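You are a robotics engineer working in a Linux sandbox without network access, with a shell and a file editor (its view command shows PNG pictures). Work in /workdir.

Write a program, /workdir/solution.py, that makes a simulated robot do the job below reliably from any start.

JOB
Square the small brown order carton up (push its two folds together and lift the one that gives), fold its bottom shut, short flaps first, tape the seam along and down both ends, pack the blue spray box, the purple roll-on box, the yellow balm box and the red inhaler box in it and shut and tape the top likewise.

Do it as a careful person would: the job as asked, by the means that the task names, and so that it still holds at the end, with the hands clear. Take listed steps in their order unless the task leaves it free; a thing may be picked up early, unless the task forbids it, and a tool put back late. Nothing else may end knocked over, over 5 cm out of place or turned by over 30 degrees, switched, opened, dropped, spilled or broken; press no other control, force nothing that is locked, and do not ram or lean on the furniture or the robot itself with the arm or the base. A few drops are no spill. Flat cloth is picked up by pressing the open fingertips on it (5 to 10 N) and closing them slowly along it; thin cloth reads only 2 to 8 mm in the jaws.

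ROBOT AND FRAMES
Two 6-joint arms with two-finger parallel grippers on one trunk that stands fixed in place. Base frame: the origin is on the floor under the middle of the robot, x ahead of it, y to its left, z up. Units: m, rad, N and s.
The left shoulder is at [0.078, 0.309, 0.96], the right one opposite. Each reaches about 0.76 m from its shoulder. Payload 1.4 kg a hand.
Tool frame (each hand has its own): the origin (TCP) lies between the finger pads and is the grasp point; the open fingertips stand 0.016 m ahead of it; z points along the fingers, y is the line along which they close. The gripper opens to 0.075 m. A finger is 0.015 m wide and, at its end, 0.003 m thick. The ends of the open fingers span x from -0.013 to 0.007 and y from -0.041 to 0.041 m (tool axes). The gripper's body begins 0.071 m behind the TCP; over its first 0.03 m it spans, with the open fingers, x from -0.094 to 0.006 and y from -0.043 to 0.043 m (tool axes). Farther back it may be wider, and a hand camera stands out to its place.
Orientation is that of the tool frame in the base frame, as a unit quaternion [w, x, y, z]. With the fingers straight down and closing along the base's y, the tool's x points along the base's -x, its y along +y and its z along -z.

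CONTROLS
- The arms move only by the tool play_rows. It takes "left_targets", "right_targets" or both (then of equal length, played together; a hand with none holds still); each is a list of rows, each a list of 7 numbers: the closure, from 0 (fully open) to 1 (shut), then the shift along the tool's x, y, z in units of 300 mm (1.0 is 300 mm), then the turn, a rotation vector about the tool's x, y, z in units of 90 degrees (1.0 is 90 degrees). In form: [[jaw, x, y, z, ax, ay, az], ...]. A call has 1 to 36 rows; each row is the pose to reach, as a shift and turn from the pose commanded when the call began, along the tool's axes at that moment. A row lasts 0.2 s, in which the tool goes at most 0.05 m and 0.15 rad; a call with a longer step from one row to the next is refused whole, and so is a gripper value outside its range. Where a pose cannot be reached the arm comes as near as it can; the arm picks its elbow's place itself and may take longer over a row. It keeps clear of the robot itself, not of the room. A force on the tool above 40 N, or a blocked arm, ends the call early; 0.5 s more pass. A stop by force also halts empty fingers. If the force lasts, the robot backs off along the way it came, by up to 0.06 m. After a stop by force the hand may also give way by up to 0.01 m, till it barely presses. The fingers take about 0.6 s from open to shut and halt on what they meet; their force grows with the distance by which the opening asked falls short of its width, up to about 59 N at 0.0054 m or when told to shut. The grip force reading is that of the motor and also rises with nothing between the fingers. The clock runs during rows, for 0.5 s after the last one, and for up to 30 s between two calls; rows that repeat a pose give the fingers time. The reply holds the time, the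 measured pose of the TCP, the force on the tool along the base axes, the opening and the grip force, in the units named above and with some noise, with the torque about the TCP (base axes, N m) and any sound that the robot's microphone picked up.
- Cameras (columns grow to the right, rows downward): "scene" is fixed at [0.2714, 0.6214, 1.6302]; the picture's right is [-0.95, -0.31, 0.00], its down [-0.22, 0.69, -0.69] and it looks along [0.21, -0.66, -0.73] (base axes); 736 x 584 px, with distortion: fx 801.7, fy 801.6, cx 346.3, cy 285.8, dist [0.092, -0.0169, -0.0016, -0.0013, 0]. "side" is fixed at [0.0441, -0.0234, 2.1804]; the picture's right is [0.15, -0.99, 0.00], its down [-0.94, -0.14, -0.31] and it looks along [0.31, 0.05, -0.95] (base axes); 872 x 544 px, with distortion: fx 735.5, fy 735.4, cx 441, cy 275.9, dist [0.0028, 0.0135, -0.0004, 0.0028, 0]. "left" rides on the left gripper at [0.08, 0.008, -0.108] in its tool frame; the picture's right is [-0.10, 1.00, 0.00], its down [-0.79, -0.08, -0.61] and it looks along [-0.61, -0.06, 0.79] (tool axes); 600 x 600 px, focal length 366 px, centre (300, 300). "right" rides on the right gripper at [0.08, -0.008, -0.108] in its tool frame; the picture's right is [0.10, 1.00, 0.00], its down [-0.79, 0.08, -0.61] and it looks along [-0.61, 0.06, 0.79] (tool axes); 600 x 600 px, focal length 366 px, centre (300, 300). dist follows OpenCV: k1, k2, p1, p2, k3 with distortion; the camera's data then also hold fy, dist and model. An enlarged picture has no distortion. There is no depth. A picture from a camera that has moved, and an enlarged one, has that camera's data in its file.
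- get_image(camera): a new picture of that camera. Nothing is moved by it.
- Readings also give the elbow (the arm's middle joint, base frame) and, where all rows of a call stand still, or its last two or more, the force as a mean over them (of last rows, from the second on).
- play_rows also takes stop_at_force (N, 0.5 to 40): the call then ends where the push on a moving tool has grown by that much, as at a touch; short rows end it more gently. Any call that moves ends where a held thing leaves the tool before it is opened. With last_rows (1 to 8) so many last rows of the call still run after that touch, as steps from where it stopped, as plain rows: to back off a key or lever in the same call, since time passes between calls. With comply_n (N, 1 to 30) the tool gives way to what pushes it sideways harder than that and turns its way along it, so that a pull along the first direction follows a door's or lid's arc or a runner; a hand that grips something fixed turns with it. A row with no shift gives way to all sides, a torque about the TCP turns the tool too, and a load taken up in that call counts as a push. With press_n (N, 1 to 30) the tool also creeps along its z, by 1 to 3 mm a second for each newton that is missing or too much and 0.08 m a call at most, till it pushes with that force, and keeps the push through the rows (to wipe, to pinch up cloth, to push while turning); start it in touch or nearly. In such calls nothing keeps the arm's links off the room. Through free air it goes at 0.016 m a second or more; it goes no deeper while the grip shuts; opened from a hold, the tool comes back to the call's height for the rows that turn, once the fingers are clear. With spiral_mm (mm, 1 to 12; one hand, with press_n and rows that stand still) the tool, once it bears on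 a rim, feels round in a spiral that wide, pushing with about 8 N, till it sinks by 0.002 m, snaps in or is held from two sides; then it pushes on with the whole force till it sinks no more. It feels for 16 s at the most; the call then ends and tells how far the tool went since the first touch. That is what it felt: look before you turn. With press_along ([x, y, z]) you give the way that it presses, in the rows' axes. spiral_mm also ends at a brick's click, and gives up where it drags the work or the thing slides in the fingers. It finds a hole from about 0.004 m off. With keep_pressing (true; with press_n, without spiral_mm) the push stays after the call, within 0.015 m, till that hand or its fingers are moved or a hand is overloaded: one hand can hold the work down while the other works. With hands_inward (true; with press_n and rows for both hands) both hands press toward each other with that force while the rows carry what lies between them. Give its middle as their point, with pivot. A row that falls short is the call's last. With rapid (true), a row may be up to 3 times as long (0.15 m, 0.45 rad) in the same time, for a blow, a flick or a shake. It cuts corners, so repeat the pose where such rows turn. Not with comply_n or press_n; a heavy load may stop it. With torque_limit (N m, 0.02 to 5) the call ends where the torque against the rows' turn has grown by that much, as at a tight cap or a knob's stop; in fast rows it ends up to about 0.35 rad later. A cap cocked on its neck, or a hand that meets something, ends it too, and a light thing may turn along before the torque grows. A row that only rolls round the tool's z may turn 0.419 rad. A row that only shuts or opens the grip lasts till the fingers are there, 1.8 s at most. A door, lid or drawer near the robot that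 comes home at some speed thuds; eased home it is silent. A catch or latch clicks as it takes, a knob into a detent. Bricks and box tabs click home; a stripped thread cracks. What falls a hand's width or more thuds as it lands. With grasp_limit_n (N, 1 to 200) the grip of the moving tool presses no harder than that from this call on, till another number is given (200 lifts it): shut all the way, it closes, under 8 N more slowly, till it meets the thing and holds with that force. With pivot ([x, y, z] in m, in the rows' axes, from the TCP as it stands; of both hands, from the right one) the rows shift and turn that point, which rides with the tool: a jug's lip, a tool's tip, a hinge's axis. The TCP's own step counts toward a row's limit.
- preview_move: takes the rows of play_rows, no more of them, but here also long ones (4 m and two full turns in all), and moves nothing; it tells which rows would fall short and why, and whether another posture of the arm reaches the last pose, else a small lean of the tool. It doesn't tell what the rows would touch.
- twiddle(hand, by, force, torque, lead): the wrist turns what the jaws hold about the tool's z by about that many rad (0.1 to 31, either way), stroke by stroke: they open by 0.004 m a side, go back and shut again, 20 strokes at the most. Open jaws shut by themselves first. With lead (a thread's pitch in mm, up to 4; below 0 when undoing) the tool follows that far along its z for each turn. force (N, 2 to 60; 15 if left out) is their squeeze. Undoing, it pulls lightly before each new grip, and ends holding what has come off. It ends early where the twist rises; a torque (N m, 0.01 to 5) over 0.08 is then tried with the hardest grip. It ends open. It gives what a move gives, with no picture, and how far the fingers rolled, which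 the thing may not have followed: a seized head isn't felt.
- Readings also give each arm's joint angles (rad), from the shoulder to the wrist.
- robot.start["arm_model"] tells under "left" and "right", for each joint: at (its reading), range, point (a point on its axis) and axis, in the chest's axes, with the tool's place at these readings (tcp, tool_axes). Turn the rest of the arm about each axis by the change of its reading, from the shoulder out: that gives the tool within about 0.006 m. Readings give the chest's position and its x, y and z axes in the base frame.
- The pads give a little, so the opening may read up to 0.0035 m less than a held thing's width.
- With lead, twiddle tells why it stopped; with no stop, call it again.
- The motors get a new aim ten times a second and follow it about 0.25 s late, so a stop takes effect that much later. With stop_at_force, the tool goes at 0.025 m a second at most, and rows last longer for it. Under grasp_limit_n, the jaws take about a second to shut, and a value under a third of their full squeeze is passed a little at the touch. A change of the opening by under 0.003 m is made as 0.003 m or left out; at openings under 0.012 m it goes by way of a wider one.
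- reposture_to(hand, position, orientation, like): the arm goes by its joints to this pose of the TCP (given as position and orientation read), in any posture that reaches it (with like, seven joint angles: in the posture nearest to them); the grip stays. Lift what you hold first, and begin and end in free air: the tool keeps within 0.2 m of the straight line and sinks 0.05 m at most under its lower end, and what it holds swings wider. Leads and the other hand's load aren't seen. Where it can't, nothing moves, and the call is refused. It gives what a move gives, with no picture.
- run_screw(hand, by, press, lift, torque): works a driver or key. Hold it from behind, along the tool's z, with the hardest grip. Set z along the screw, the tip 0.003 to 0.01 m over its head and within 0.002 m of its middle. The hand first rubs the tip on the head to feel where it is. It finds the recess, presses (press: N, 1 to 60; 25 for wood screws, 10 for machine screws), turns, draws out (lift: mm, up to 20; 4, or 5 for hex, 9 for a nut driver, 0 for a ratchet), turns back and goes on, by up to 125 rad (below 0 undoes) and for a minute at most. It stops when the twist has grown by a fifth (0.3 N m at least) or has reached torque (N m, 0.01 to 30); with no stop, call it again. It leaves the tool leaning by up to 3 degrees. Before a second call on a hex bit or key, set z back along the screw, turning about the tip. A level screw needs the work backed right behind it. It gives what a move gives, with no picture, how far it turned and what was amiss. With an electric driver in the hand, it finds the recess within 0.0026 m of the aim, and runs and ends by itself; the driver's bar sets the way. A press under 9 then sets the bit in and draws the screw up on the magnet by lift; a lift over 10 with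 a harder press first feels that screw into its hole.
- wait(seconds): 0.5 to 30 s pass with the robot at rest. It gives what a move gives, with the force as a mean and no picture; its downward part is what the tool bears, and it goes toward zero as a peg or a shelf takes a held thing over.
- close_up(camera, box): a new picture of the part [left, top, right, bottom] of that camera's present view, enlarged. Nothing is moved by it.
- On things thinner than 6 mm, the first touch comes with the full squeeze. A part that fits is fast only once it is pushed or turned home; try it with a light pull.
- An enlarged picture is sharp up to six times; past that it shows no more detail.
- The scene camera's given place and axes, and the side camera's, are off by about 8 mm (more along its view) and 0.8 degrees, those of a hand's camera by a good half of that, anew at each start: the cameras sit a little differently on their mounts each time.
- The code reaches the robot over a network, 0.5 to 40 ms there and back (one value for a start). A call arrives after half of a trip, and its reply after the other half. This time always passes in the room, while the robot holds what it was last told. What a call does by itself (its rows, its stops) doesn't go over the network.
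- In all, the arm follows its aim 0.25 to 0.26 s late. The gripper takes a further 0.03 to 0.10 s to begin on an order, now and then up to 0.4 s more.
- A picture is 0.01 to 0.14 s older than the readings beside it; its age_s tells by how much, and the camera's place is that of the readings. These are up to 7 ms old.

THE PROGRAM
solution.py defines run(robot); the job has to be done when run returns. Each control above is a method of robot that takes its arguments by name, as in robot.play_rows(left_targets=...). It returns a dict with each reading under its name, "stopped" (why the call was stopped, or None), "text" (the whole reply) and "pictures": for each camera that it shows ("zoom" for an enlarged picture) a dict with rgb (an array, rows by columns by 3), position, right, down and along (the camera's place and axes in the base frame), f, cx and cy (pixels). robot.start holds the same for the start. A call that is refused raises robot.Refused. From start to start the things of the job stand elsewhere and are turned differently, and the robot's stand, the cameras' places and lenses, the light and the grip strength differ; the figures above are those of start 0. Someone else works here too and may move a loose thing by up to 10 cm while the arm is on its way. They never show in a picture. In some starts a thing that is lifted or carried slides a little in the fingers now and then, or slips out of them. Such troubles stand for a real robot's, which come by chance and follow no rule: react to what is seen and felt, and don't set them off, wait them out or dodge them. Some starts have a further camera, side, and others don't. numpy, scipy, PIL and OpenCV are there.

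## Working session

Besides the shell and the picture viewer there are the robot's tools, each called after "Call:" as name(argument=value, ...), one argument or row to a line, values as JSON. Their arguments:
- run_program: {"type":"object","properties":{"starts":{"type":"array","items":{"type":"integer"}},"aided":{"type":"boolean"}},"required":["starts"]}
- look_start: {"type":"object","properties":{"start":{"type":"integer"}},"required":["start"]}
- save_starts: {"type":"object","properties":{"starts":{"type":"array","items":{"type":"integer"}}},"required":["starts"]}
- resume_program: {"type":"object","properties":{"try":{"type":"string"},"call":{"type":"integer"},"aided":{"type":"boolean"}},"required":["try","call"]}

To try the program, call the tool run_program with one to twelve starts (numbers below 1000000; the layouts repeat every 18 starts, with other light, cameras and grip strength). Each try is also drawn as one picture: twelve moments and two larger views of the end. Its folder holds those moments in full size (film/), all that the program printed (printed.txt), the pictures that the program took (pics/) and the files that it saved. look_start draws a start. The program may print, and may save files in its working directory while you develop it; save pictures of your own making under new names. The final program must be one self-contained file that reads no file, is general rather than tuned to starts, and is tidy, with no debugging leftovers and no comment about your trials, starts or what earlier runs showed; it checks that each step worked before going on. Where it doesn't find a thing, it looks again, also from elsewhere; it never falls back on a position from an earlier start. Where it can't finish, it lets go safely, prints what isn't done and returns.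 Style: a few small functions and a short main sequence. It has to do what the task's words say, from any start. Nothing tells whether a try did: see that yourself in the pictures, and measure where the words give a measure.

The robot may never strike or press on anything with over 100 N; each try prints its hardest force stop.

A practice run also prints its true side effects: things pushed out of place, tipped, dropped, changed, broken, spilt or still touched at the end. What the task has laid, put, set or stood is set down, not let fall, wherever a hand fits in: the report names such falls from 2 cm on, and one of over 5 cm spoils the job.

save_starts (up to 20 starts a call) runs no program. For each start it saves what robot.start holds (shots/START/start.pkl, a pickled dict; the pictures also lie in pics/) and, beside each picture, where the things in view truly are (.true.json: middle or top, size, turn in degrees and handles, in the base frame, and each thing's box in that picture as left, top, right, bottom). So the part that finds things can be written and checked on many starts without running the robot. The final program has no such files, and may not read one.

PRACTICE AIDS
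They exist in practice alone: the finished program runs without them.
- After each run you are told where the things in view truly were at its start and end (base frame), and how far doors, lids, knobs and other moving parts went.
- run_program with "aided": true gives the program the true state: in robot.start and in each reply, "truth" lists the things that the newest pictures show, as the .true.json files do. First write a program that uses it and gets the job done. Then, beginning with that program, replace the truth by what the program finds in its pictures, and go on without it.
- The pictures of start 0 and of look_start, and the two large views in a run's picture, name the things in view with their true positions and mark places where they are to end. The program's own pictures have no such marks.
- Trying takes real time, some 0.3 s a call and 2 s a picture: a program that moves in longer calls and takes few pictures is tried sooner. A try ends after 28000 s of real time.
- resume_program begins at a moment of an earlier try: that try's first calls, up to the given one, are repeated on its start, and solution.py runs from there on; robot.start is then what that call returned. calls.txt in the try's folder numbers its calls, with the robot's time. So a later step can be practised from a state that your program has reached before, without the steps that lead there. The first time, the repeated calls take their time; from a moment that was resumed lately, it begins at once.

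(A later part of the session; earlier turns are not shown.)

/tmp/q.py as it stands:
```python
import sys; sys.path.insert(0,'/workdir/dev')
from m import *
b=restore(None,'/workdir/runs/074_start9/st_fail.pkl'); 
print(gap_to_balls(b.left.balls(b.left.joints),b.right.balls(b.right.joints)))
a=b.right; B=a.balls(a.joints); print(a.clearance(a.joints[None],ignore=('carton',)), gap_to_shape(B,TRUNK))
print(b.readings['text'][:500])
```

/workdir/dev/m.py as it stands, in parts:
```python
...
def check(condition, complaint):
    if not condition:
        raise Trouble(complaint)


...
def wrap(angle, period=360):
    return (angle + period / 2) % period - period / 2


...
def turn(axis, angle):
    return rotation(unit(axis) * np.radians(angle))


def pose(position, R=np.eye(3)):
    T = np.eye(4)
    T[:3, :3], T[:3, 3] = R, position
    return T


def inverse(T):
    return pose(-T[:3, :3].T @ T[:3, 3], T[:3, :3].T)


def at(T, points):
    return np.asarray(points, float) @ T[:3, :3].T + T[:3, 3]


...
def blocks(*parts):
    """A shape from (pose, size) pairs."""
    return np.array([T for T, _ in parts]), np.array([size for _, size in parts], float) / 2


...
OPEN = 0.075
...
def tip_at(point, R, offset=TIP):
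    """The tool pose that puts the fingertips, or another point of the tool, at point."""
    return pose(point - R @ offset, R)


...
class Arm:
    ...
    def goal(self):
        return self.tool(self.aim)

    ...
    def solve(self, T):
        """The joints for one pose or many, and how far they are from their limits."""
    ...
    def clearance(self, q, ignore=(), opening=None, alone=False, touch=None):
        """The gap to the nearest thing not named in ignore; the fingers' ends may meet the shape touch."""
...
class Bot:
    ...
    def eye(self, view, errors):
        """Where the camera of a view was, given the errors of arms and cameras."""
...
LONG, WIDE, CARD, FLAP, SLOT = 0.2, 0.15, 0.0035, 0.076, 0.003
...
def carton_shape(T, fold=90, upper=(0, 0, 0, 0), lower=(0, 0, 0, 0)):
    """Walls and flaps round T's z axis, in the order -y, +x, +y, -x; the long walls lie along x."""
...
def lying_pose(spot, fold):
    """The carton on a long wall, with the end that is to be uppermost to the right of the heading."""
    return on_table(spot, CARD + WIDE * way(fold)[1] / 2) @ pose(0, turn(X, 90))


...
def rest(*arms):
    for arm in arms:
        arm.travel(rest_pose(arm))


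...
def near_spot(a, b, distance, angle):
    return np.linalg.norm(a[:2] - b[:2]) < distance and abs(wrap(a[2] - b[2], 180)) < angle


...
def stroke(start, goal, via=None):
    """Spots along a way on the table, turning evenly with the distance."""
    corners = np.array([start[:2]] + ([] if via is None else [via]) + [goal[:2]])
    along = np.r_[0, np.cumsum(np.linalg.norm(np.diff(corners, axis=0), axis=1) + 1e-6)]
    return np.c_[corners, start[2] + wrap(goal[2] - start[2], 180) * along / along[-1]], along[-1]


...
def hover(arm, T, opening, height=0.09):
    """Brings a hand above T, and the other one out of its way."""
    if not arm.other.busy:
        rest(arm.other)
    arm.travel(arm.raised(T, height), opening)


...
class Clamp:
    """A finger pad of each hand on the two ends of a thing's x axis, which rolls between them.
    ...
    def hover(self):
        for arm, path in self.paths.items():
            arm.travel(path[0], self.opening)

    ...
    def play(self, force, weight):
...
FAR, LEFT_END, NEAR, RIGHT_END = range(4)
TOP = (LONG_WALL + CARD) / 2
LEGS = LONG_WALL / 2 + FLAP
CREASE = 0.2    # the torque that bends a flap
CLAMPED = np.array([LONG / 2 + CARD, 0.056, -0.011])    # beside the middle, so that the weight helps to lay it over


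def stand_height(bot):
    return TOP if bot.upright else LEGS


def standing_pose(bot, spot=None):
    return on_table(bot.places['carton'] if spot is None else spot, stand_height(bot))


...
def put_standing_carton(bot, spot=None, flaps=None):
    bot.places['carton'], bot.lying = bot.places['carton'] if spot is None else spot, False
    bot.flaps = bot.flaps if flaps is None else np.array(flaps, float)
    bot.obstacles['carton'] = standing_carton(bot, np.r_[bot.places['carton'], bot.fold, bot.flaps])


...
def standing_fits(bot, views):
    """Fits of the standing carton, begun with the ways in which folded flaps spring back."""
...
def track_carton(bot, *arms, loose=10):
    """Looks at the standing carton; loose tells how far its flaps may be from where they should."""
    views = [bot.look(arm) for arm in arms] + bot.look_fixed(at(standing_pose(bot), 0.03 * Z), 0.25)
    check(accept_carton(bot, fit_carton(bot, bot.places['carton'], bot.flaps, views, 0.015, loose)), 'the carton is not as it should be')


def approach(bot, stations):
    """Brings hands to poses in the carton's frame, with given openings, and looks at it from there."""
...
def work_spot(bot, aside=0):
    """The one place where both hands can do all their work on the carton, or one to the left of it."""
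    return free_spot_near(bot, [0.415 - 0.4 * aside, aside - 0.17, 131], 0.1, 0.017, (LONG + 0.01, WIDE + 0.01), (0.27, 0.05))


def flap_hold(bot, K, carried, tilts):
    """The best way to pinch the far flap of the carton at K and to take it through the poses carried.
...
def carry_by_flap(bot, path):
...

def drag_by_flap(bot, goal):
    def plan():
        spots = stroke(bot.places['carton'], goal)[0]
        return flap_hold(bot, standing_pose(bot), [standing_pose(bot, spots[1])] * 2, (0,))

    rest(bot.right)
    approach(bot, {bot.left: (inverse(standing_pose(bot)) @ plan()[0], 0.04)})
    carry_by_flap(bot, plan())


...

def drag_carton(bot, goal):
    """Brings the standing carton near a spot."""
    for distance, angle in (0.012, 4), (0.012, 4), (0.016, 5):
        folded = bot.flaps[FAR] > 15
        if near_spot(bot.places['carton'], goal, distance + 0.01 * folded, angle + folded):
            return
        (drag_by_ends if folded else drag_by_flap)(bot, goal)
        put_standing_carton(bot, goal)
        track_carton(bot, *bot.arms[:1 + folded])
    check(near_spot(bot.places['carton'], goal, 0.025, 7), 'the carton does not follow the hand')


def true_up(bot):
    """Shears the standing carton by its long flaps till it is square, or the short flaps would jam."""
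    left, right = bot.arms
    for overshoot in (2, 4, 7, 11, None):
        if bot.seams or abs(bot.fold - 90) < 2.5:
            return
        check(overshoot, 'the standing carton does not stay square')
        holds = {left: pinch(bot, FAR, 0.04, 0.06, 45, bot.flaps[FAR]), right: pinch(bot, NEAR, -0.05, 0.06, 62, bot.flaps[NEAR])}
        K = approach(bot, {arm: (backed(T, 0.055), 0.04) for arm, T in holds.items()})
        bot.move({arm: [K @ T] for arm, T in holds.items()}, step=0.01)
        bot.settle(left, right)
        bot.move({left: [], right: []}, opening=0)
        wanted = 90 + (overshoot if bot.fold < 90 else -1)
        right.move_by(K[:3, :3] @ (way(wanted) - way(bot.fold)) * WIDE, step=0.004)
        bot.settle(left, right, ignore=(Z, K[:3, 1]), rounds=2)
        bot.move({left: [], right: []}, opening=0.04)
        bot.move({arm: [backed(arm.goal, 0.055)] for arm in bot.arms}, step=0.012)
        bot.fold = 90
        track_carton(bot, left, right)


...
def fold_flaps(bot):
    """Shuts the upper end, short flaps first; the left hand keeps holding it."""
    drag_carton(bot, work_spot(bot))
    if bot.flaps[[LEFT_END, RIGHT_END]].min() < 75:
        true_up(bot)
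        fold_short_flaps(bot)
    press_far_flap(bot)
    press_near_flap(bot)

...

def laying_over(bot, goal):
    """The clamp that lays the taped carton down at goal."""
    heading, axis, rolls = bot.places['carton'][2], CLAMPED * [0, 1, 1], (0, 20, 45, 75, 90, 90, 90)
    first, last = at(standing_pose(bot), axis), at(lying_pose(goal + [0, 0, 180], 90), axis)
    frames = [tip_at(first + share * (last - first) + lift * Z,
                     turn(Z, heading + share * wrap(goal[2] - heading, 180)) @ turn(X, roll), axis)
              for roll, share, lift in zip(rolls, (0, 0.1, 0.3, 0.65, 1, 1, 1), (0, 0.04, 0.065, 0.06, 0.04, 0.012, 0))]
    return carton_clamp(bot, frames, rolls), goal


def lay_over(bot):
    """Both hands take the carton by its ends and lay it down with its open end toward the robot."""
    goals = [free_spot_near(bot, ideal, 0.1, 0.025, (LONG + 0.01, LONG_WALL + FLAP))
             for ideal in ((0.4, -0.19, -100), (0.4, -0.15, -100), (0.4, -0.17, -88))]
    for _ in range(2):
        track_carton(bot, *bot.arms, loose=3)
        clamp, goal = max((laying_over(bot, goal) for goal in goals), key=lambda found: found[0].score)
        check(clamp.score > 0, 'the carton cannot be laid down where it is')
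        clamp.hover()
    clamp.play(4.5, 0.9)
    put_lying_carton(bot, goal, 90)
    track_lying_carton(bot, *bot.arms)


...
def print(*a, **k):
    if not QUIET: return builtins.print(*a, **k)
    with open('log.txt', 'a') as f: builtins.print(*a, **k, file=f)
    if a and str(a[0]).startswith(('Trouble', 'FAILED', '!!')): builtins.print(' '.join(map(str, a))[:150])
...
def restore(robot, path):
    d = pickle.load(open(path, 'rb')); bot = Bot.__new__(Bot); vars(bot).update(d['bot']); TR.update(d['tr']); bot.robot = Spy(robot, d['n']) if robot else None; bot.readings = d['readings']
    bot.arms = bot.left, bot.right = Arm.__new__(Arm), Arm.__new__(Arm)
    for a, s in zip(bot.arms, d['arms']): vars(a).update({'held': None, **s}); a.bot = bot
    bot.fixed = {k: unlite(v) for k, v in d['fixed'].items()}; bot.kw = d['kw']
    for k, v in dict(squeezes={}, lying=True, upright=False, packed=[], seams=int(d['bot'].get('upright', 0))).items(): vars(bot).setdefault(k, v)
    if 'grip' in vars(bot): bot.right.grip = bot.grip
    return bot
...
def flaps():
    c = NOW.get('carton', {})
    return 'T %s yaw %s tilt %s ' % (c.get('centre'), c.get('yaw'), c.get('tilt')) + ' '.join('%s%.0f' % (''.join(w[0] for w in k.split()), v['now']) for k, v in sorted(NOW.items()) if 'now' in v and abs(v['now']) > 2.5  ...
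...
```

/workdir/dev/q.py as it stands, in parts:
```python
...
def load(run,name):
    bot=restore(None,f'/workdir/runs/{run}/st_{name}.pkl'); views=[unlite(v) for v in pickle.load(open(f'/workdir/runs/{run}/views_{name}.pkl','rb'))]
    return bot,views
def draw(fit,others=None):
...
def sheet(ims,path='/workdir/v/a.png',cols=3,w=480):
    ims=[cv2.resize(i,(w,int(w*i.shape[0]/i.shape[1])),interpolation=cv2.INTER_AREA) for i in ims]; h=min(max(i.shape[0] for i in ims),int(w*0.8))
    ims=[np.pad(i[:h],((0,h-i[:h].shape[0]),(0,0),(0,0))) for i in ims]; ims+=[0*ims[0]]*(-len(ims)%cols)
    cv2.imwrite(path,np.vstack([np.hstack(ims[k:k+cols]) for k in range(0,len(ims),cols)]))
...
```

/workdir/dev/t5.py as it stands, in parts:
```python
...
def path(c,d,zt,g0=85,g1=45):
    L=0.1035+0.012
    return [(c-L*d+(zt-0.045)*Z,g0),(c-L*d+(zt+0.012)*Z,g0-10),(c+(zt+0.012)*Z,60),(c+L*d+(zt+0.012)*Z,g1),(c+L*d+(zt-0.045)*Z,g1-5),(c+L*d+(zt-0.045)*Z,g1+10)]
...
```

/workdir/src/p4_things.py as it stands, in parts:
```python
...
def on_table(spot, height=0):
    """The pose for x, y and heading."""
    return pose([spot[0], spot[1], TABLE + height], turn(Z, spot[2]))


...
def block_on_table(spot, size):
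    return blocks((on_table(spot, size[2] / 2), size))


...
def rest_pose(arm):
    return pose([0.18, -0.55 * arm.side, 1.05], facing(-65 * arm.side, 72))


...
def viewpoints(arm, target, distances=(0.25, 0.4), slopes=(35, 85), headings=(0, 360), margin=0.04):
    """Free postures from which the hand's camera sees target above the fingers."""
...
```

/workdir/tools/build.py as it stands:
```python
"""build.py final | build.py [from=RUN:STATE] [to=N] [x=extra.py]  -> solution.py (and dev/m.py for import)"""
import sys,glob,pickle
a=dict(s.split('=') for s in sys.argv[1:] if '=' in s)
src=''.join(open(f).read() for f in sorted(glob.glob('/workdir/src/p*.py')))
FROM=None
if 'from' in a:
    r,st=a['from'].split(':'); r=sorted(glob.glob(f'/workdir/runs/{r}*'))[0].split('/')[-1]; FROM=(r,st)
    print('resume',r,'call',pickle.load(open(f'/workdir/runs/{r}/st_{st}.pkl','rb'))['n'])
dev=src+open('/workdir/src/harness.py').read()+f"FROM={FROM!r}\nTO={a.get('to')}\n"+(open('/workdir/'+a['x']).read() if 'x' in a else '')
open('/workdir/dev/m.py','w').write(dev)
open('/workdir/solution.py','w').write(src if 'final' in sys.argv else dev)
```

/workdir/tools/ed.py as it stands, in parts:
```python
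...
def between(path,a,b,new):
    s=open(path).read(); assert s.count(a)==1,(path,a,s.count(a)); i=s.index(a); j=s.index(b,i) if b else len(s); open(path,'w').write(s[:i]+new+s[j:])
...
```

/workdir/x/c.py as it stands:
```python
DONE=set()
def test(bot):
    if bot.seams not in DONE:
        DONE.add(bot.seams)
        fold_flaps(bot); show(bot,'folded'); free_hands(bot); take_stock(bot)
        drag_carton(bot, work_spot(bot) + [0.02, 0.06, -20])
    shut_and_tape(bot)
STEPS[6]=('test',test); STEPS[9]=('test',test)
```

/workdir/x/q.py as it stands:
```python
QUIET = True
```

```bash
cd /workdir; cat > /tmp/t.py <<'EOF'
import sys; sys.path.insert(0,'/workdir/dev')
from q import *
bot=restore(None,'/workdir/runs/111_start16/st_c474.pkl')
def test(start,goal,fl,contact,upright=False):
    bot.upright=upright; h=stand_height(bot)
    bulk = carton_shape(np.eye(4),90,fl,[90*upright]*4)
    c=Clamp(bot,'carton',bulk,np.array(contact),[standing_pose(bot,s) for s in np.linspace(np.array(start,float),goal,3)],(0,0,0),0.025,OPEN)
    return max(round(c.score*1000),-len(c.paths))
g=np.array([0.415,-0.17,131])
for up in (False,True):
  for fl in ((90,90,90,90),(50,87,50,87),(35,87,0,87)):
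    for contact in ((LONG/2+CARD,0.056,0.02),(LONG/2+CARD,0.056,0.038),(LONG/2+CARD,0.062,0.038),(LONG/2+CARD,-0.056,0.038)):
        t=time.time()
        print(up,fl[::2],contact[1:],[test(s,g,fl,contact,up) for s in (g,(0.447,-0.052,86),(0.435,-0.11,111),(0.45,-0.2,140),(0.38,-0.2,125),(0.48,-0.17,125),(0.42,-0.24,128))],'%.0f'%(time.time()-t))
EOF
python3 /tmp/t.py
```

```text
False (90, 90) (0.056, 0.02) [20, 19, 19, -2, 20, 13, 4] 2
False (90, 90) (0.056, 0.038) [17, 5, 5, -2, 16, 18, -2] 3
False (90, 90) (0.062, 0.038) [13, -1, -1, -2, 15, 13, -2] 3
False (90, 90) (-0.056, 0.038) [19, 19, 19, -2, 19, 18, -2] 3
False (50, 50) (0.056, 0.02) [20, 14, 14, -2, 20, 13, -2] 1
False (50, 50) (0.056, 0.038) [17, 5, 5, -2, 16, 18, -2] 3
False (50, 50) (0.062, 0.038) [13, -1, -1, -2, 15, 13, -2] 2
False (50, 50) (-0.056, 0.038) [-2, -2, -2, -2, -2, -2, -2] 2
False (35, 0) (0.056, 0.02) [17, 13, 13, -2, 17, 13, -2] 2
False (35, 0) (0.056, 0.038) [17, 5, 5, -2, 13, 17, -2] 2
False (35, 0) (0.062, 0.038) [13, -1, -1, -2, 15, 13, -2] 3
False (35, 0) (-0.056, 0.038) [6, 10, 10, -2, 10, 10, -2] 2
True (90, 90) (0.056, 0.02) [20, 20, 20, -2, 20, 20, 20] 2
True (90, 90) (0.056, 0.038) [20, 14, 14, -2, 20, 20, 14] 5
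True (90, 90) (0.062, 0.038) [19, 14, 14, -2, 20, 20, 20] 4
True (90, 90) (-0.056, 0.038) [20, 20, 20, -2, 20, 10, 19] 4
True (50, 50) (0.056, 0.02) [13, 13, 13, -2, 13, 13, 13] 2
True (50, 50) (0.056, 0.038) [20, 14, 14, -2, 20, 20, 14] 3
True (50, 50) (0.062, 0.038) [19, 14, 14, -2, 20, 20, 20] 3
True (50, 50) (-0.056, 0.038) [4, 10, 10, -2, 10, -2, -2] 2
True (35, 0) (0.056, 0.02) [5, -2, 5, -2, 5, 5, 5] 2
True (35, 0) (0.056, 0.038) [13, 11, 11, -2, 13, 13, 13] 3
True (35, 0) (0.062, 0.038) [13, 7, 13, -2, 13, 13, 13] 3
True (35, 0) (-0.056, 0.038) [10, 10, 10, -2, 10, 10, 4] 2
```

```bash
cd /workdir; cat > /tmp/e.py <<'EOF'
import sys; sys.path.insert(0,'tools'); from ed import *
between(p7,'def drag_by_flap(bot, goal):','def true_up','''def drag_carton(bot, goal):
    """Brings the standing carton to a spot by its far flap."""
    def plan():
        spots = stroke(bot.places['carton'], goal)[0]
        return flap_hold(bot, standing_pose(bot), [standing_pose(bot, spots[1])] * 2, (0,))

    for _ in range(3):
        if near_spot(bot.places['carton'], goal, 0.012, 3.5):
            return
        rest(bot.right)
        approach(bot, {bot.left: (inverse(standing_pose(bot)) @ plan()[0], 0.04)})
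        carry_by_flap(bot, plan())
        put_standing_carton(bot, goal)
        track_carton(bot, bot.left)
    check(near_spot(bot.places['carton'], goal, 0.02, 6), 'the carton does not follow the hand')


def shove_carton(bot, goal):
    """Both hands slide the carton by its ends, if need be and if they can; folded flaps are no handle."""
    shape = carton_shape(np.eye(4), bot.fold, bot.flaps, [90 * bot.upright] * 4)
    frames = [standing_pose(bot, spot) for spot in np.linspace(*stroke(bot.places['carton'], goal)[0], 3)]
    clamp = Clamp(bot, 'carton', shape, (LONG / 2 + CARD, 0.056, 0.027), frames, (0, 0, 0), 0.025, OPEN)
    if clamp.score > 0 and not near_spot(bot.places['carton'], goal, 0.022, 5):
        clamp.hover()
        clamp.play(3.9, 0)
        put_standing_carton(bot, goal)
        track_carton(bot, *bot.arms, loose=4)


''')
sub(p7,'''CLAMPED = np.array([LONG / 2 + CARD, 0.056, -0.011])    # beside the middle, so that the weight helps to lay it over
''','')
sub(p7,'''    drag_carton(bot, work_spot(bot))
    if bot.flaps''','''    (drag_carton if bot.flaps[FAR] < 15 else shove_carton)(bot, work_spot(bot))
    if bot.flaps''')
between(pp,'def laying_over(bot, goal):','def lay_over','''def laying_over(bot, goal):
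    """The clamp that lays the taped carton down at goal; it holds beside the middle, so the weight helps."""
    contact, rolls = np.array([LONG / 2 + CARD, 0.056, -0.011]), (0, 20, 45, 75, 90, 90, 90)
    bulk = blocks((pose((TOP - LEGS) / 2 * Z), (LONG + 2 * CARD, WIDE + 2 * CARD, TOP + LEGS)))
    heading, axis = bot.places['carton'][2], contact * [0, 1, 1]
    first, last = at(standing_pose(bot), axis), at(lying_pose(goal + [0, 0, 180], 90), axis)
    frames = [tip_at(first + share * (last - first) + lift * Z,
                     turn(Z, heading + share * wrap(goal[2] - heading, 180)) @ turn(X, roll), axis)
              for roll, share, lift in zip(rolls, (0, 0.1, 0.3, 0.65, 1, 1, 1), (0, 0.04, 0.065, 0.06, 0.04, 0.012, 0))]
    return Clamp(bot, 'carton', bulk, contact, frames, rolls, 0.025, OPEN), goal


''')
EOF
python3 /tmp/e.py; sed -i 's/drag_carton(bot, work_spot(bot) + /shove_carton(bot, work_spot(bot) + /' x/c.py; python3 tools/build.py from=103_start16:6 x=x/c.py
```

```text
resume 103_start16 call 326
```

Call:
resume_program(
  try="103_start16",
  call=326,
  aided=true,
)

```text
start 16: the program ran to its end; ended at 1651 s after 828 calls; force stops 0; side effects: none; picture: runs/112_start16/film.png
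truly, at the start (base frame, m): small brown order carton middle [0.402, -0.193, 0.742], turned -59.0 degrees; blue spray box middle [0.403, 0.229, 0.757], turned 178.0 degrees; small brown order carton inside top [0.362, -0.217, 0.818], turned -59.0 degrees; purple roll-on box middle [0.448, 0.133, 0.781], turned 2.0 degrees; yellow balm box middle [0.383, 0.072, 0.781], turned 5.0 degrees; red inhaler box middle [0.389, -0.009, 0.781], turned -2.0 degrees; small brown order carton left bottom flap middle [0.314, -0.216, 0.748], turned to 0.0 degrees (shut 90.0, open 0.0); small brown order carton front bottom flap middle [0.324, -0.24, 0.742], turned to 0.0 degrees (shut 90.0, open 0.0); small brown order carton left wall middle [0.389, -0.172, 0.748], turned to 2.0 degrees (shut 90.0, open 0.0); small brown order carton back bottom flap middle [0.4, -0.369, 0.751], turned to 0.0 degrees (shut 90.0, open 0.0); small brown order carton left top flap middle [0.465, -0.127, 0.748], turned to 0.0 degrees (shut 90.0, open 0.0); small brown order carton back wall middle [0.479, -0.322, 0.751], turned to 178.0 degrees (shut 90.0, open 0.0); small brown order carton front top flap middle [0.481, -0.147, 0.742], turned to 0.0 degrees (shut 90.0, open 0.0); small brown order carton right bottom flap middle [0.416, -0.388, 0.744], turned to -0.0 degrees (shut 90.0, open 0.0); small brown order carton back top flap middle [0.557, -0.276, 0.751], turned to 0.0 degrees (shut 90.0, open 0.0); brown gift tray middle [0.55, 0.45, 0.755], turned -90.0 degrees
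truly, at the end (base frame, m): small brown order carton middle [0.461, -0.154, 0.795], turned -51.0 degrees; blue spray box middle [0.422, -0.224, 0.788], turned 39.0 degrees; purple roll-on box middle [0.449, -0.257, 0.788], turned 40.0 degrees; red inhaler box middle [0.386, -0.18, 0.788], turned 40.0 degrees; small brown order carton front top flap middle [0.438, -0.173, 0.872], turned to 51.8 degrees (shut 90.0, open 0.0); small brown order carton left top flap middle [0.361, -0.154, 0.846], turned to 87.1 degrees (shut 90.0, open 0.0); small brown order carton right top flap middle [0.442, -0.252, 0.846], turned to 87.1 degrees (shut 90.0, open 0.0); small brown order carton back top flap middle [0.365, -0.233, 0.872], turned to 51.5 degrees (shut 90.0, open 0.0); small brown order carton left wall middle [0.337, -0.124, 0.795], turned to 89.9 degrees (shut 90.0, open 0.0); small brown order carton right wall middle [0.466, -0.282, 0.795], turned to 89.9 degrees (shut 90.0, open 0.0); small brown order carton left bottom flap middle [0.361, -0.154, 0.745], turned to 89.7 degrees (shut 90.0, open 0.0); small brown order carton back wall middle [0.342, -0.252, 0.795], turned to 90.1 degrees (shut 90.0, open 0.0); carton leaflet middle [0.694, 0.065, 0.873], turned -90.0 degrees; red tape gun middle [0.385, -0.577, 0.769], turned 24.0 degrees
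truly, parts that move: small brown order carton left bottom flap turns from 90 (shut) to 0 (open) degrees: 0 at the start, 0 to 109.1 on the way, 89.7 at the end; small brown order carton front bottom flap turns from 90 (shut) to 0 (open) degrees: 0 at the start, -0.4 to 90.3 on the way, 90 at the end; small brown order carton left wall turns from 90 (shut) to 0 (open) degrees: 2 at the start, 2 to 91.1 on the way, 89.9 at the end; small brown order carton back bottom flap turns from 90 (shut) to 0 (open) degrees: 0 at the start, -1.4 to 90.3 on the way, 90 at the end; small brown order carton left top flap turns from 90 (shut) to 0 (open) degrees: 0 at the start, 0 to 100.3 on the way, 87.1 at the end; small brown order carton back wall turns from 90 (shut) to 0 (open) degrees: 178 at the start, 88.9 to 178 on the way, 90.1 at the end; small brown order carton front top flap turns from 90 (shut) to 0 (open) degrees: 0 at the start, -2.1 to 90.3 on the way, 51.8 at the end; small brown order carton right bottom flap turns from 90 (shut) to 0 (open) degrees: -0 at the start, -0 to 98.3 on the way, 89.7 at the end
.  0. 95.] err [-2.  3. -0.]  90 bbf90 fbf90 lbf90 ltf96 lw90 rbf90 rtf95 rw90 q 0.90 [107, 165, 83]
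   NOTE 975 ["left hand out of reach, approached as far as the arm can: row 1 (row 1: the arm can't take that pose from this posture; short by 0.0 m and 0.052 rad)"]
  983 carton [  0.416  -0.168 131.879] fold 90 [ 90.  95. -12.  94.] err [-2.  4. -0.]  90 bbf90 btf-12 fbf90 ftf90 lbf90 ltf90 lw90 rbf90 rtf90 rw90 q 0.96 [100, 151, 94]
== state c1002 call 1002 t=1428
1002 folded l e[-1 -1 0][ 0 -0 -0] F[-3 3 14] op39.8 | r e[ 0 -1 -5][-0 1 -0] F[ 0 1 -3] op0.0
  1018 found carton [  0.416  -0.168 132.064]  fold 90 [14. 57. 48. 55.] T [0.475, -0.12, 0.795] yaw -48.0 tilt 90 btf51
  1020 gun at [ 0.383 -0.574 24.736] err [-2.  3.  1.]
  1036 carton [  0.436  -0.118 110.902] fold 90 [22. 58. 50. 58.] err [-2.  4. -0.]  90 bbf90 btf51 fbf90 ftf52 ltf87 lw90 rtf87 rw90 q 0.74 [76, 110, 90, 157]
  1052 carton [  0.419  -0.166 131.537] fold 90 [23. 60. 50. 61.] err [-2.  4. -0.]  90 bbf90 btf51 ftf52 ltf87 lw90 rtf87 rw90 q 0.74 [70, 72, 87, 143]
  1058 carton [  0.419  -0.166 131.657] fold 90 [21. 64. 50. 66.] err [-2.  4. -0.]  90 btf51 ftf52 ltf87 lw90 rtf87 rw90 q 0.66 [44, 41, 141, 123]
  1077 carton [  0.42   -0.166 131.693] fold 90 [20. 95. 56. 95.] err [-2.  4. -0.]  90 btf90 ftf50 ltf90 lw90 rtf90 rw90 q 0.71 [90, 133, 96]
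!! call 1083 test:2781 shut_and_tape:2361 fold_flaps:2142 press_far_flap:2093 roll_long_flap:2068
Trouble: a long flap was not gripped
  1099 found carton [  0.419  -0.166 132.082]  fold 90 [49. 87. 49. 87.] T [0.479, -0.119, 0.795] yaw -48.0 tilt 90 btf52
  1101 gun at [ 0.383 -0.574 24.783] err [-2.  3.  1.]
  1105 carton [  0.419  -0.166 131.853] fold 90 [50. 87. 51. 87.] err [-2.  4. -0.]  90 btf52 ftf51 lbf90 ltf87 lw90 rtf87 rw90 q 0.92 [163, 52, 132]
!! call 1127 test:2781 shut_and_tape:2361 fold_flaps:2143 press_near_flap:2124 approach:1878 track_carton:1869
Trouble: the carton is not as it should be
  1143 found carton [  0.4    -0.199 129.624]  fold 90 [13. 54. 49. 57.] T [0.461, -0.154, 0.795] yaw -51.0 tilt 90 btf52 rtf87
  1145 gun at [ 0.383 -0.574 24.773] err [-2.  3.  1.]
  1150 carton [  0.4    -0.199 129.519] fold 90 [14. 57. 50. 55.] err [-2.  4.  1.]  90 btf52 ftf52 lbf90 ltf87 lw90 rtf87 rw90 q 0.63 [71, 72, 60]
!! call 1154 test:2781 shut_and_tape:2361 fold_flaps:2138 drag_carton:1970 carry_by_flap:1927
Trouble: the flap was not gripped
FAILED at call 1154 run:2644 Trouble('gave up')
== state fail call 1154 t=1651
```

```bash
cd /workdir; grep -v "^== state\|gun at" runs/112_start16/printed.txt | cut -c1-135 | head -48 | awk 'NR>=6' | grep -v "lying\|carry_box"; cat > /tmp/t.py <<'EOF'
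import sys; sys.path.insert(0,'/workdir/dev')
from q import *
import glob
print(sorted(glob.glob('/workdir/runs/112_start16/views*')))
EOF
python3 /tmp/t.py | tr ',' '\n' | sed 's/.*views_//' | tr '\n' ' '
```

```text
417 folded l e[-4 -1 0][2 1 1] F[-3 2 8] op39.8 | r e[ 2 -1 -4][-0 0 -0] F[-4 0 -4] op0.0
  433 found carton [  0.415  -0.166 125.612]  fold 90 [51. 85. 50. 84.] T [0.353, -0.214, 0.869] yaw -54.0 tilt 90 fbf52 rbf87
  459 carton [  0.438  -0.113 110.236] fold 90 [51. 85. 51. 85.] err [-1.  4.  0.]  90 bbf51 fbf51 lbf87 lw90 rbf87 rw90 q 0.93 [105, 1
  475 carton [  0.416  -0.171 131.904] fold 90 [51. 86. 51. 85.] err [-2.  4. -0.]  90 bbf51 fbf51 lbf87 lw90 rbf87 rw90 q 0.96 [115, 1
  479 carton [  0.417  -0.171 131.822] fold 90 [51. 87. 51. 86.] err [-1.  4. -0.]  90 bbf51 fbf51 lbf87 lw90 rbf87 rw90 q 0.90 [110, 9
  498 carton [  0.417  -0.171 131.488] fold 90 [91. 87. 49. 86.] err [-1.  4.  0.]  90 bbf90 btf4 fbf50 lbf90 lw90 rbf90 rw90 q 0.98 [9
  551 carton [  0.417  -0.171 131.25 ] fold 90 [90. 87. 90. 86.] err [-1.  4.  0.]  90 bbf90 btf3 fbf89 lbf90 lw90 rbf90 rw90 q 0.93 [1
  555 gauge [ 2. -0. -0.] [ 0.6 -1.3 -0.1]  roller true[-150.   -2.   18.] own[-148.   -3.   18.] g85
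   NOTE 604 ['heard: snap']
  620 tape 4 [31 31 31 32 32 32 31 14 18 32 31]
== 7 test: call 620 t=928 real 319 cpu 32
  624 carton [  0.415  -0.173 131.309] fold 90 [89. 90. 87. 90.] err [-2.  4.  0.]  90 bbf90 fbf90 lbf90 lw90 rbf90 rw90 q 0.88 [116, 1
  630 carton [  0.416  -0.173 131.348] fold 90 [87. 90. 89. 90.] False  90 bbf90 fbf90 lbf90 lw90 rbf90 rw90 q 0.91 [145, 93, 58, 139]
  668 carton [  0.406  -0.139 131.129] fold 90 [-0. -0.  1. -0.] err [-1.  4.  0.]  90 bbf90 fbf90 lbf90 lw90 rw90 q 0.85 [73, 75, 158]
== 8 turn it over: call 668 t=997 real 50 cpu 8
  710 carton [  0.406  -0.139 131.153] fold 90 [-0.  0.  1.  0.] err [-1.  4.  0.]  90 bbf90 fbf90 lbf90 lw90 rw90 q 0.82 [140, 169, 94
  755 carton [  0.406  -0.14  131.128] fold 90 [-0. -0.  1. -0.] err [-1.  4.  0.]  90 bbf90 fbf90 lbf90 lw90 rw90 q 0.85 [57, 74, 157]
  770 carton [  0.412  -0.158 131.311] fold 90 [ 0. -0.  1. -0.] err [-1.  4.  0.]  90 bbf90 fbf90 lbf90 lw90 rw90 q 0.84 [114, 66, 166
  787 carton [  0.412  -0.158 131.196] fold 90 [-0. -0.  1.  1.] err [-1.  4.  0.]  90 bbf90 fbf90 lw90 rbf90 rw90 q 0.86 [180, 197, 14
  804 carton [  0.412  -0.159 131.194] fold 90 [ 0. -0.  1. -0.] err [-1.  4.  0.]  90 bbf90 fbf90 lbf90 lw90 rw90 q 0.85 [60, 68, 171]
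  819 carton [  0.417  -0.167 131.116] fold 90 [ 0. -0.  1. -0.] err [-2.  4.  0.]  90 bbf90 fbf90 lbf90 lw90 rw90 q 0.81 [73, 62, 148]
  861 carton [  0.417  -0.167 131.079] fold 90 [-0. -0.  1.  0.] err [-2.  4.  0.]  90 bbf90 lbf90 lw90 rbf90 rw90 q 0.89 [166, 192, 12
  918 carton [  0.417  -0.167 131.046] fold 90 [-0. -0.  1.  0.] err [-2.  3.  0.]  90 bbf90 fbf90 lw90 rbf90 rw90 q 0.91 [178, 193, 13
== 9 pack the boxes: call 932 t=1319 real 233 cpu 25
  938 carton [  0.417  -0.167 131.032] fold 90 [-0. -0.  1. -0.] err [-2.  3.  0.]  90 bbf90 fbf90 lbf90 lw90 rbf90 rw90 q 0.88 [50, 80
  959 carton [  0.417  -0.167 130.892] fold 90 [ 0. 95.  0. 95.] err [-2.  3. -0.]  90 bbf90 fbf90 lbf90 ltf96 lw90 rbf90 rtf95 rw90 q 
   NOTE 975 ["left hand out of reach, approached as far as the arm can: row 1 (row 1: the arm can't take that pose from this posture; s
  983 carton [  0.416  -0.168 131.879] fold 90 [ 90.  95. -12.  94.] err [-2.  4. -0.]  90 bbf90 btf-12 fbf90 ftf90 lbf90 ltf90 lw90 rb
1002 folded l e[-1 -1 0][ 0 -0 -0] F[-3 3 14] op39.8 | r e[ 0 -1 -5][-0 1 -0] F[ 0 1 -3] op0.0
  1018 found carton [  0.416  -0.168 132.064]  fold 90 [14. 57. 48. 55.] T [0.475, -0.12, 0.795] yaw -48.0 tilt 90 btf51
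  1036 carton [  0.436  -0.118 110.902] fold 90 [22. 58. 50. 58.] err [-2.  4. -0.]  90 bbf90 btf51 fbf90 ftf52 ltf87 lw90 rtf87 rw90 q
  1052 carton [  0.419  -0.166 131.537] fold 90 [23. 60. 50. 61.] err [-2.  4. -0.]  90 bbf90 btf51 ftf52 ltf87 lw90 rtf87 rw90 q 0.74 
  1058 carton [  0.419  -0.166 131.657] fold 90 [21. 64. 50. 66.] err [-2.  4. -0.]  90 btf51 ftf52 ltf87 lw90 rtf87 rw90 q 0.66 [44, 4
  1077 carton [  0.42   -0.166 131.693] fold 90 [20. 95. 56. 95.] err [-2.  4. -0.]  90 btf90 ftf50 ltf90 lw90 rtf90 rw90 q 0.71 [90, 1
!! call 1083 test:2781 shut_and_tape:2361 fold_flaps:2142 press_far_flap:2093 roll_long_flap:2068
Trouble: a long flap was not gripped
  1099 found carton [  0.419  -0.166 132.082]  fold 90 [49. 87. 49. 87.] T [0.479, -0.119, 0.795] yaw -48.0 tilt 90 btf52
c1083.pkl' c1127.pkl' c1154.pkl' fail.pkl' q1127.pkl' q1150.pkl'] 
```

```bash
cd /workdir; cat > /tmp/t.py <<'EOF'
import sys; sys.path.insert(0,'/workdir/dev')
from q import *
bot,views=load('112_start16','fail')
print([(v.camera,v.n) for v in views])
vs=views[1:5]
bot.places['carton']=np.array([0.419,-0.166,131.8])
fits=list(standing_fits(bot,vs))
for f in fits: print(f.x[:8].round(3),'q %.2f'%f.quality,f.support,f.hits,(f.doubt[4:8]).round(0))
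best=max(fits,key=lambda f:f.support*f.quality)
sheet(draw(best)+draw(fits[3]),cols=4,w=400)
EOF
python3 /tmp/t.py; sed -n '/^def outline/,/^class Map/p' src/p3_vision.py
```

```text
[('left', 1125), ('scene', 1126), ('side', 1127), ('scene', 1142), ('side', 1143), ('scene', 1144), ('side', 1145), ('left', 1148), ('scene', 1149), ('side', 1150)]
[  0.405  -0.197 131.196  90.091  12.793  28.082  40.18  -10.697] q 0.63 413 [138, 105, 80, 90] [0. 4. 4. 1.]
[  0.405  -0.197 131.21   89.941  12.765  57.581  47.458  43.847] q 0.68 429 [130, 112, 64, 123] [ 0.  3.  1. 15.]
[  0.404  -0.197 131.219  89.946  53.289  87.     47.362  87.   ] q 0.85 432 [163, 101, 66, 102] [ 1. 15.  1. 15.]
[  0.405  -0.197 131.279  89.921  72.267  87.     49.441  87.   ] q 0.83 398 [156, 100, 68, 74] [ 2. 15.  1. 15.]
[  0.405  -0.197 131.25   89.927  83.654  90.     90.     90.   ] q 0.76 370 [147, 93, 59, 71] [ 2. 15. 15. 15.]
[  0.404  -0.196 131.276  89.925  12.501  19.431  47.227  26.057] q 0.73 482 [147, 137, 77, 121] [0. 0. 1. 0.]
[  0.405  -0.197 131.161  90.023  12.833  59.596  49.541  56.146] q 0.72 469 [130, 140, 67, 132] [0. 3. 1. 7.]
[  0.405  -0.197 131.26   89.975  53.967  87.     49.211  87.   ] q 0.84 424 [160, 102, 66, 96] [ 1. 15.  1. 15.]
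[  0.405  -0.197 131.264  89.959  55.07   87.     49.441  87.   ] q 0.83 420 [160, 101, 68, 91] [ 1. 15.  1. 15.]
[  0.405  -0.196 131.265  89.917  83.568  90.     90.     90.   ] q 0.76 370 [147, 94, 59, 70] [ 2. 15. 15. 15.]
def outline(shape, view, place, others=None, spacing=0.006):
    """Points on a shape's silhouette: block, place in it, pixel and outward normal in the picture."""
    block, local, axis = edge_points(shape[1], spacing)
    points, eye = on_blocks(shape, block, local), place[:3, 3]
    keep = view.shows(at(view.place @ inverse(place), points))
    block, local, axis, points = block[keep], local[keep], axis[keep], points[keep]
    rays = points - eye
    normals = np.cross(shape[0][block, :3, axis], rays)
    normals /= np.linalg.norm(normals, axis=1, keepdims=True) + 1e-12
    normals *= np.sign(((points - shape[0][block, :3, 3]) * normals).sum(1, keepdims=True))
    pixel = np.linalg.norm(rays, axis=1, keepdims=True) / view.focus[0]
    keep = np.isinf(first_hit(shape, eye, rays + 0.0002 * normals))
    keep &= np.isinf(first_hit(shape, eye, rays + 3 * pixel * normals))
    if others is not None:
        keep &= first_hit(others, eye, rays) > 1
    outward = normals[keep] @ place[:3, :2]
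    outward /= np.linalg.norm(outward, axis=1, keepdims=True) + 1e-12
    return block[keep], local[keep], view.project(points[keep], place), outward


def seek_edges(view, pixels, outward, reach, colours, close):
    """How far out from each pixel the colours end (NaN where they do not), and whether a gripper is there.

    If the pixels are close to the edge already, the place where the table begins counts too.
    """
    if not len(pixels):
        return np.zeros(0), np.zeros(0, bool)
    span = np.arange(-reach - 4, reach + 4.1, 0.5)
    grid = pixels[:, None] + span[:, None] * outward[:, None]
    inner, rows = np.arange(8, len(span) - 8), np.arange(len(pixels))
    sums = np.cumsum([view.sample(view.mask(*colours), grid), -0.9 * close * view.sample(view.mask('green'), grid)], -1)
    drop = ((2 * sums[..., inner] - sums[..., inner - 7] - sums[..., inner + 7]) / 7).max(0)
    best = (drop * (1 - 0.4 * np.abs(span[inner]) / reach)).argmax(1)
    window = view.sample(view.rgb, grid[rows[:, None], inner[best][:, None] + np.arange(-7, 8)])
    inside, outside = window[:, :3].mean(1), window[:, -3:].mean(1)
    contrast = inside - outside - 0.8 * (inside - outside).mean(1, keepdims=True)
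    blend = np.einsum('nkc,nc->nk', window - outside[:, None], contrast)
    blend /= ((inside - outside) * contrast).sum(1, keepdims=True) + 1e-6
    gripper = (outside.max(1) < 75) & (np.ptp(outside, axis=1) < 0.17 * outside.max(1) + 3)
    offset = span[inner[best]] - 3.75 + np.clip(blend, -0.1, 1.1).sum(1) / 2
    return np.where((drop[rows, best] > 0.5) & ~gripper, offset, np.nan), gripper


class Fit:
    """Fits a model, which gives a shape for its parameters, to silhouettes in views.

    The parameters stay within about spread of guess. The calibration may change too, within its
    doubt and toward pull, and each view by its own noise. Afterwards quality is the share of the
    silhouette that lies on an edge, and support the number of such points.
    """

    def __init__(self, bot, model, guess, spread, views, colours, reach=0.02, others=None, pull=0):
        self.bot, self.model, self.views, self.guess = bot, model, views, np.array(guess, float)
        self.spread, self.shared = np.array(spread), slice(len(guess), len(guess) + len(bot.errors))
        prior = np.zeros(self.shared.stop + 6 * len(views))
        x, prior[self.shared], self.links = prior.copy(), pull, []
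        for k, view in enumerate(views):
            view.place = bot.eye(view, bot.errors)
            own = view.noise @ np.eye(6, 6 * len(views), 6 * k)
            self.links.append(block_diag(np.diag(self.spread), np.c_[view.rates @ bot.root, own]))
        for width in [reach * 0.6 ** k for k in range(12) if reach * 0.6 ** k > 0.003] + [0.002, 0.002]:
            self.match(x, width, colours, others)
            for _ in range(3):
                normal, slope = self.equations(x)
                x = x - np.linalg.solve(normal + np.eye(len(x)), slope + x - prior)
        self.x, self.places = self.unpack(x)
        self.shift, self.covariance = x[self.shared], np.linalg.inv(normal + np.eye(len(x)))
        apart = np.delete(np.delete(normal + np.eye(len(x)), self.shared, 0), self.shared, 1)
        self.doubt = np.sqrt(np.diag(np.linalg.inv(apart)))[:len(guess)] * self.spread
        self.support = sum(self.hits)
        self.quality = self.support / max(sum(self.totals), 1)

    def teach(self):
        self.bot.learn(self.shift, self.covariance[self.shared, self.shared])

    def unpack(self, x):
        return (self.guess + self.spread * x[:len(self.guess)],
                [nudged(view.place, link[-6:] @ x) for view, link in zip(self.views, self.links)])

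    def match(self, x, width, colours, others):
        parameters, places = self.unpack(x)
        shape, self.edges, self.totals = self.model(parameters), [], []
        for view, place in zip(self.views, places):
            block, local, pixels, outward = outline(shape, view, place, others)
            distance = np.linalg.norm(place[:3, 3] - shape[0][:, :3, 3].mean(0))
            reach = int(np.clip(width * view.focus[0] / distance, 3, 70))
            offset, hidden = seek_edges(view, pixels, outward, reach, colours, width < 0.005)
            ok = ~np.isnan(offset)
            self.edges.append((block[ok], local[ok], (pixels + offset[:, None] * outward)[ok], outward[ok] * 2 / reach))
            self.totals.append(int((~hidden).sum()))

    def misses(self, k, shape, place):
        block, local, pixels, outward = self.edges[k]
        return ((self.views[k].project(on_blocks(shape, block, local), place) - pixels) * outward).sum(1)

    def equations(self, x):
        parameters, places = self.unpack(x)
        shape, normal, slope, self.hits = self.model(parameters), 0, 0, []
        shapes = [self.model(parameters + step) for step in 1e-5 * np.eye(len(parameters))]
        for k, (place, link) in enumerate(zip(places, self.links)):
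            misses = self.misses(k, shape, place)
            changed = [self.misses(k, other, place) for other in shapes]
            changed += [self.misses(k, shape, nudged(place, step)) for step in 1e-5 * np.eye(6)]
            J = (changed - misses) / 1e-5
            weighted = J / (1 + 4 * misses ** 2)
            normal, slope = normal + link.T @ (weighted @ J.T) @ link, slope + link.T @ (weighted @ misses)
            self.hits.append(int((np.abs(misses) < 1).sum()))
        return normal, slope


class Map:
```

View /workdir/v/a.png

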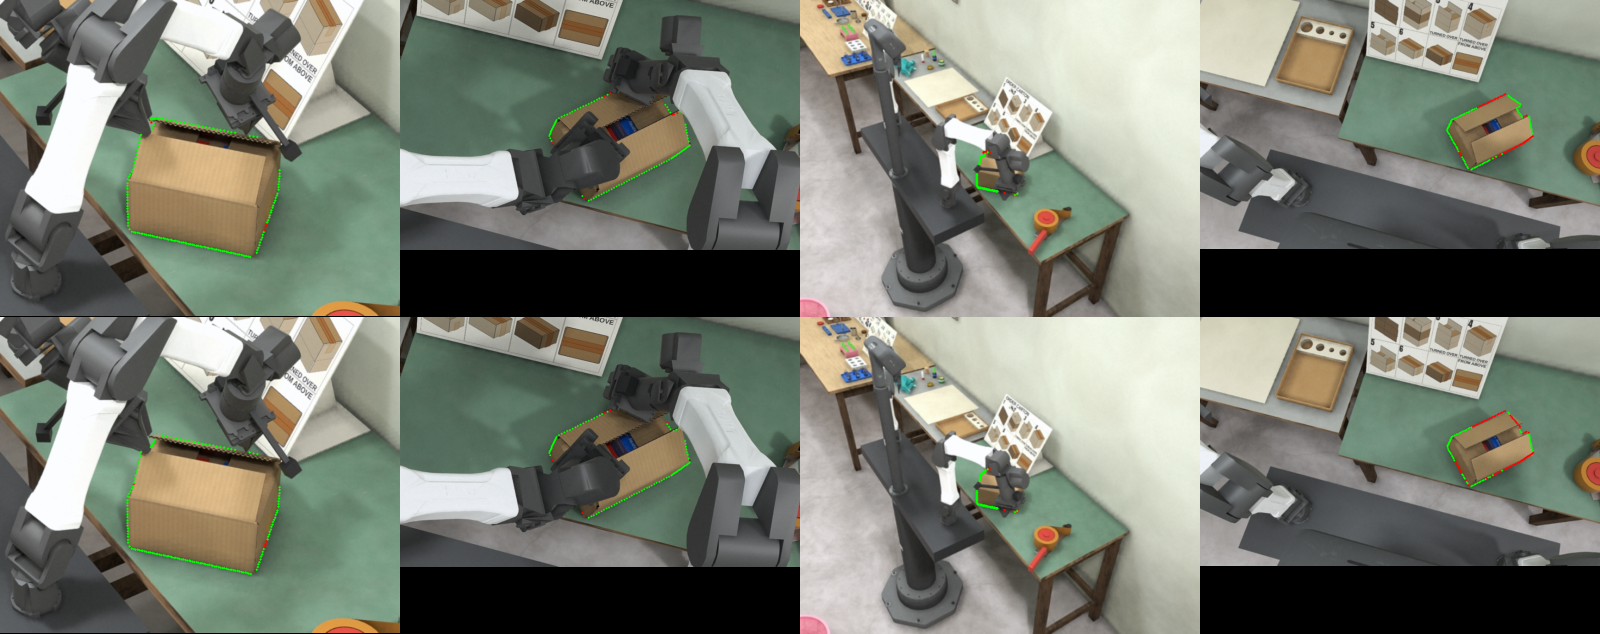

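```bash
cd /workdir; sed -n '/^def viewpoints/,/^def varied/p' src/p4_things.py; cat > /tmp/t.py <<'EOF'
import sys; sys.path.insert(0,'/workdir/dev')
from q import *
bot,views=load('112_start16','fail')
for a in bot.arms:
    a.aim=a.solve(rest_pose(a))[0]; bot.readings[a.name+'_joint angles']=np.insert(a.aim-a.offsets,2,0)
print(list(bot.obstacles))
bot.obstacles['carton'] = block_on_table(bot.places['carton'], (LONG + 0.02, WIDE + 0.02, stand_height(bot) + LEGS))
middle=on_table(bot.places['carton'], 0.08)[:3, 3]
for margin in (0.09,0.07,0.05):
  for slopes in ((35, 60), (50, 85), (25, 50)):
    print(margin,slopes,[len(viewpoints(a,middle,distances=(0.33,0.5),slopes=slopes,margin=margin)) for a in bot.arms])
print([a.clearance(a.aim) for a in bot.arms])
EOF
python3 /tmp/t.py
```

```text
def viewpoints(arm, target, distances=(0.25, 0.4), slopes=(35, 85), headings=(0, 360), margin=0.04):
    """Free postures from which the hand's camera sees target above the fingers."""
    random, count = np.random.default_rng(int(arm.bot.readings['t'])), 8000
    angles = random.uniform([headings[0], 90 + slopes[0], 0], [headings[1], 90 + slopes[1], 360], (count, 3))
    cameras = np.tile(np.eye(4), (count, 1, 1))
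    cameras[:, :3, :3] = Rotation.from_euler('ZYZ', angles, degrees=True).as_matrix()
    cameras[:, :3, 3] = target - cameras[:, :3, 2] * random.uniform(*distances, (count, 1))
    off_centre = hinge(0, random.uniform(-0.35, -0.15, count), 0) @ hinge(1, random.uniform(-0.2, 0.2, count), 0)
    q, room = arm.solve(cameras @ off_centre @ inverse(arm.mount))
    q = q[room > 0.1][:400]
    return q[arm.clearance(q) > margin] if len(q) else q


def many_viewpoints(arm, target, count):
    """Varied postures to see target from, as near and steep as the arm's reach allows."""
    for farthest, flattest in ((0.42, 35), (0.52, 28), (0.62, 22)):
        postures = viewpoints(arm, target, (0.27, farthest), (flattest, 85))
        if len(postures) > 100:
            break
    check(len(postures) > count, 'the %s arm has no place to look from' % arm.name)
    return varied(postures, arm.aim, count)


def look_at(arm, target, unlike=None, **limits):
    """Takes a picture of target from the nearest good posture, on another side than unlike."""
    postures = viewpoints(arm, target, **limits)
    check(len(postures), 'the %s arm has no place to look from' % arm.name)
    cost = np.linalg.norm((postures - arm.aim) * [2, 2, 2, 1, 1, 0.7], axis=1)
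    if unlike is not None:
        eyes = (arm.tool(postures) @ arm.mount)[:, :3, 3]
        cost -= 15 * np.linalg.norm(eyes - unlike.place[:3, 3], axis=1).clip(0, 0.2)
    arm.travel(arm.tool(postures[cost.argmin()]))
    return arm.bot.look(arm)


def varied(postures, start, count):
['table', 'leaflet', 'wall', 'carton', 'gun']
0.09 (35, 60) [0, 0]
0.09 (50, 85) [0, 0]
0.09 (25, 50) [0, 0]
0.07 (35, 60) [0, 0]
0.07 (50, 85) [0, 0]
0.07 (25, 50) [0, 0]
0.05 (35, 60) [207, 129]
0.05 (50, 85) [84, 277]
0.05 (25, 50) [212, 56]
[np.float64(0.06327004957604174), np.float64(0.05922879088203046)]
```

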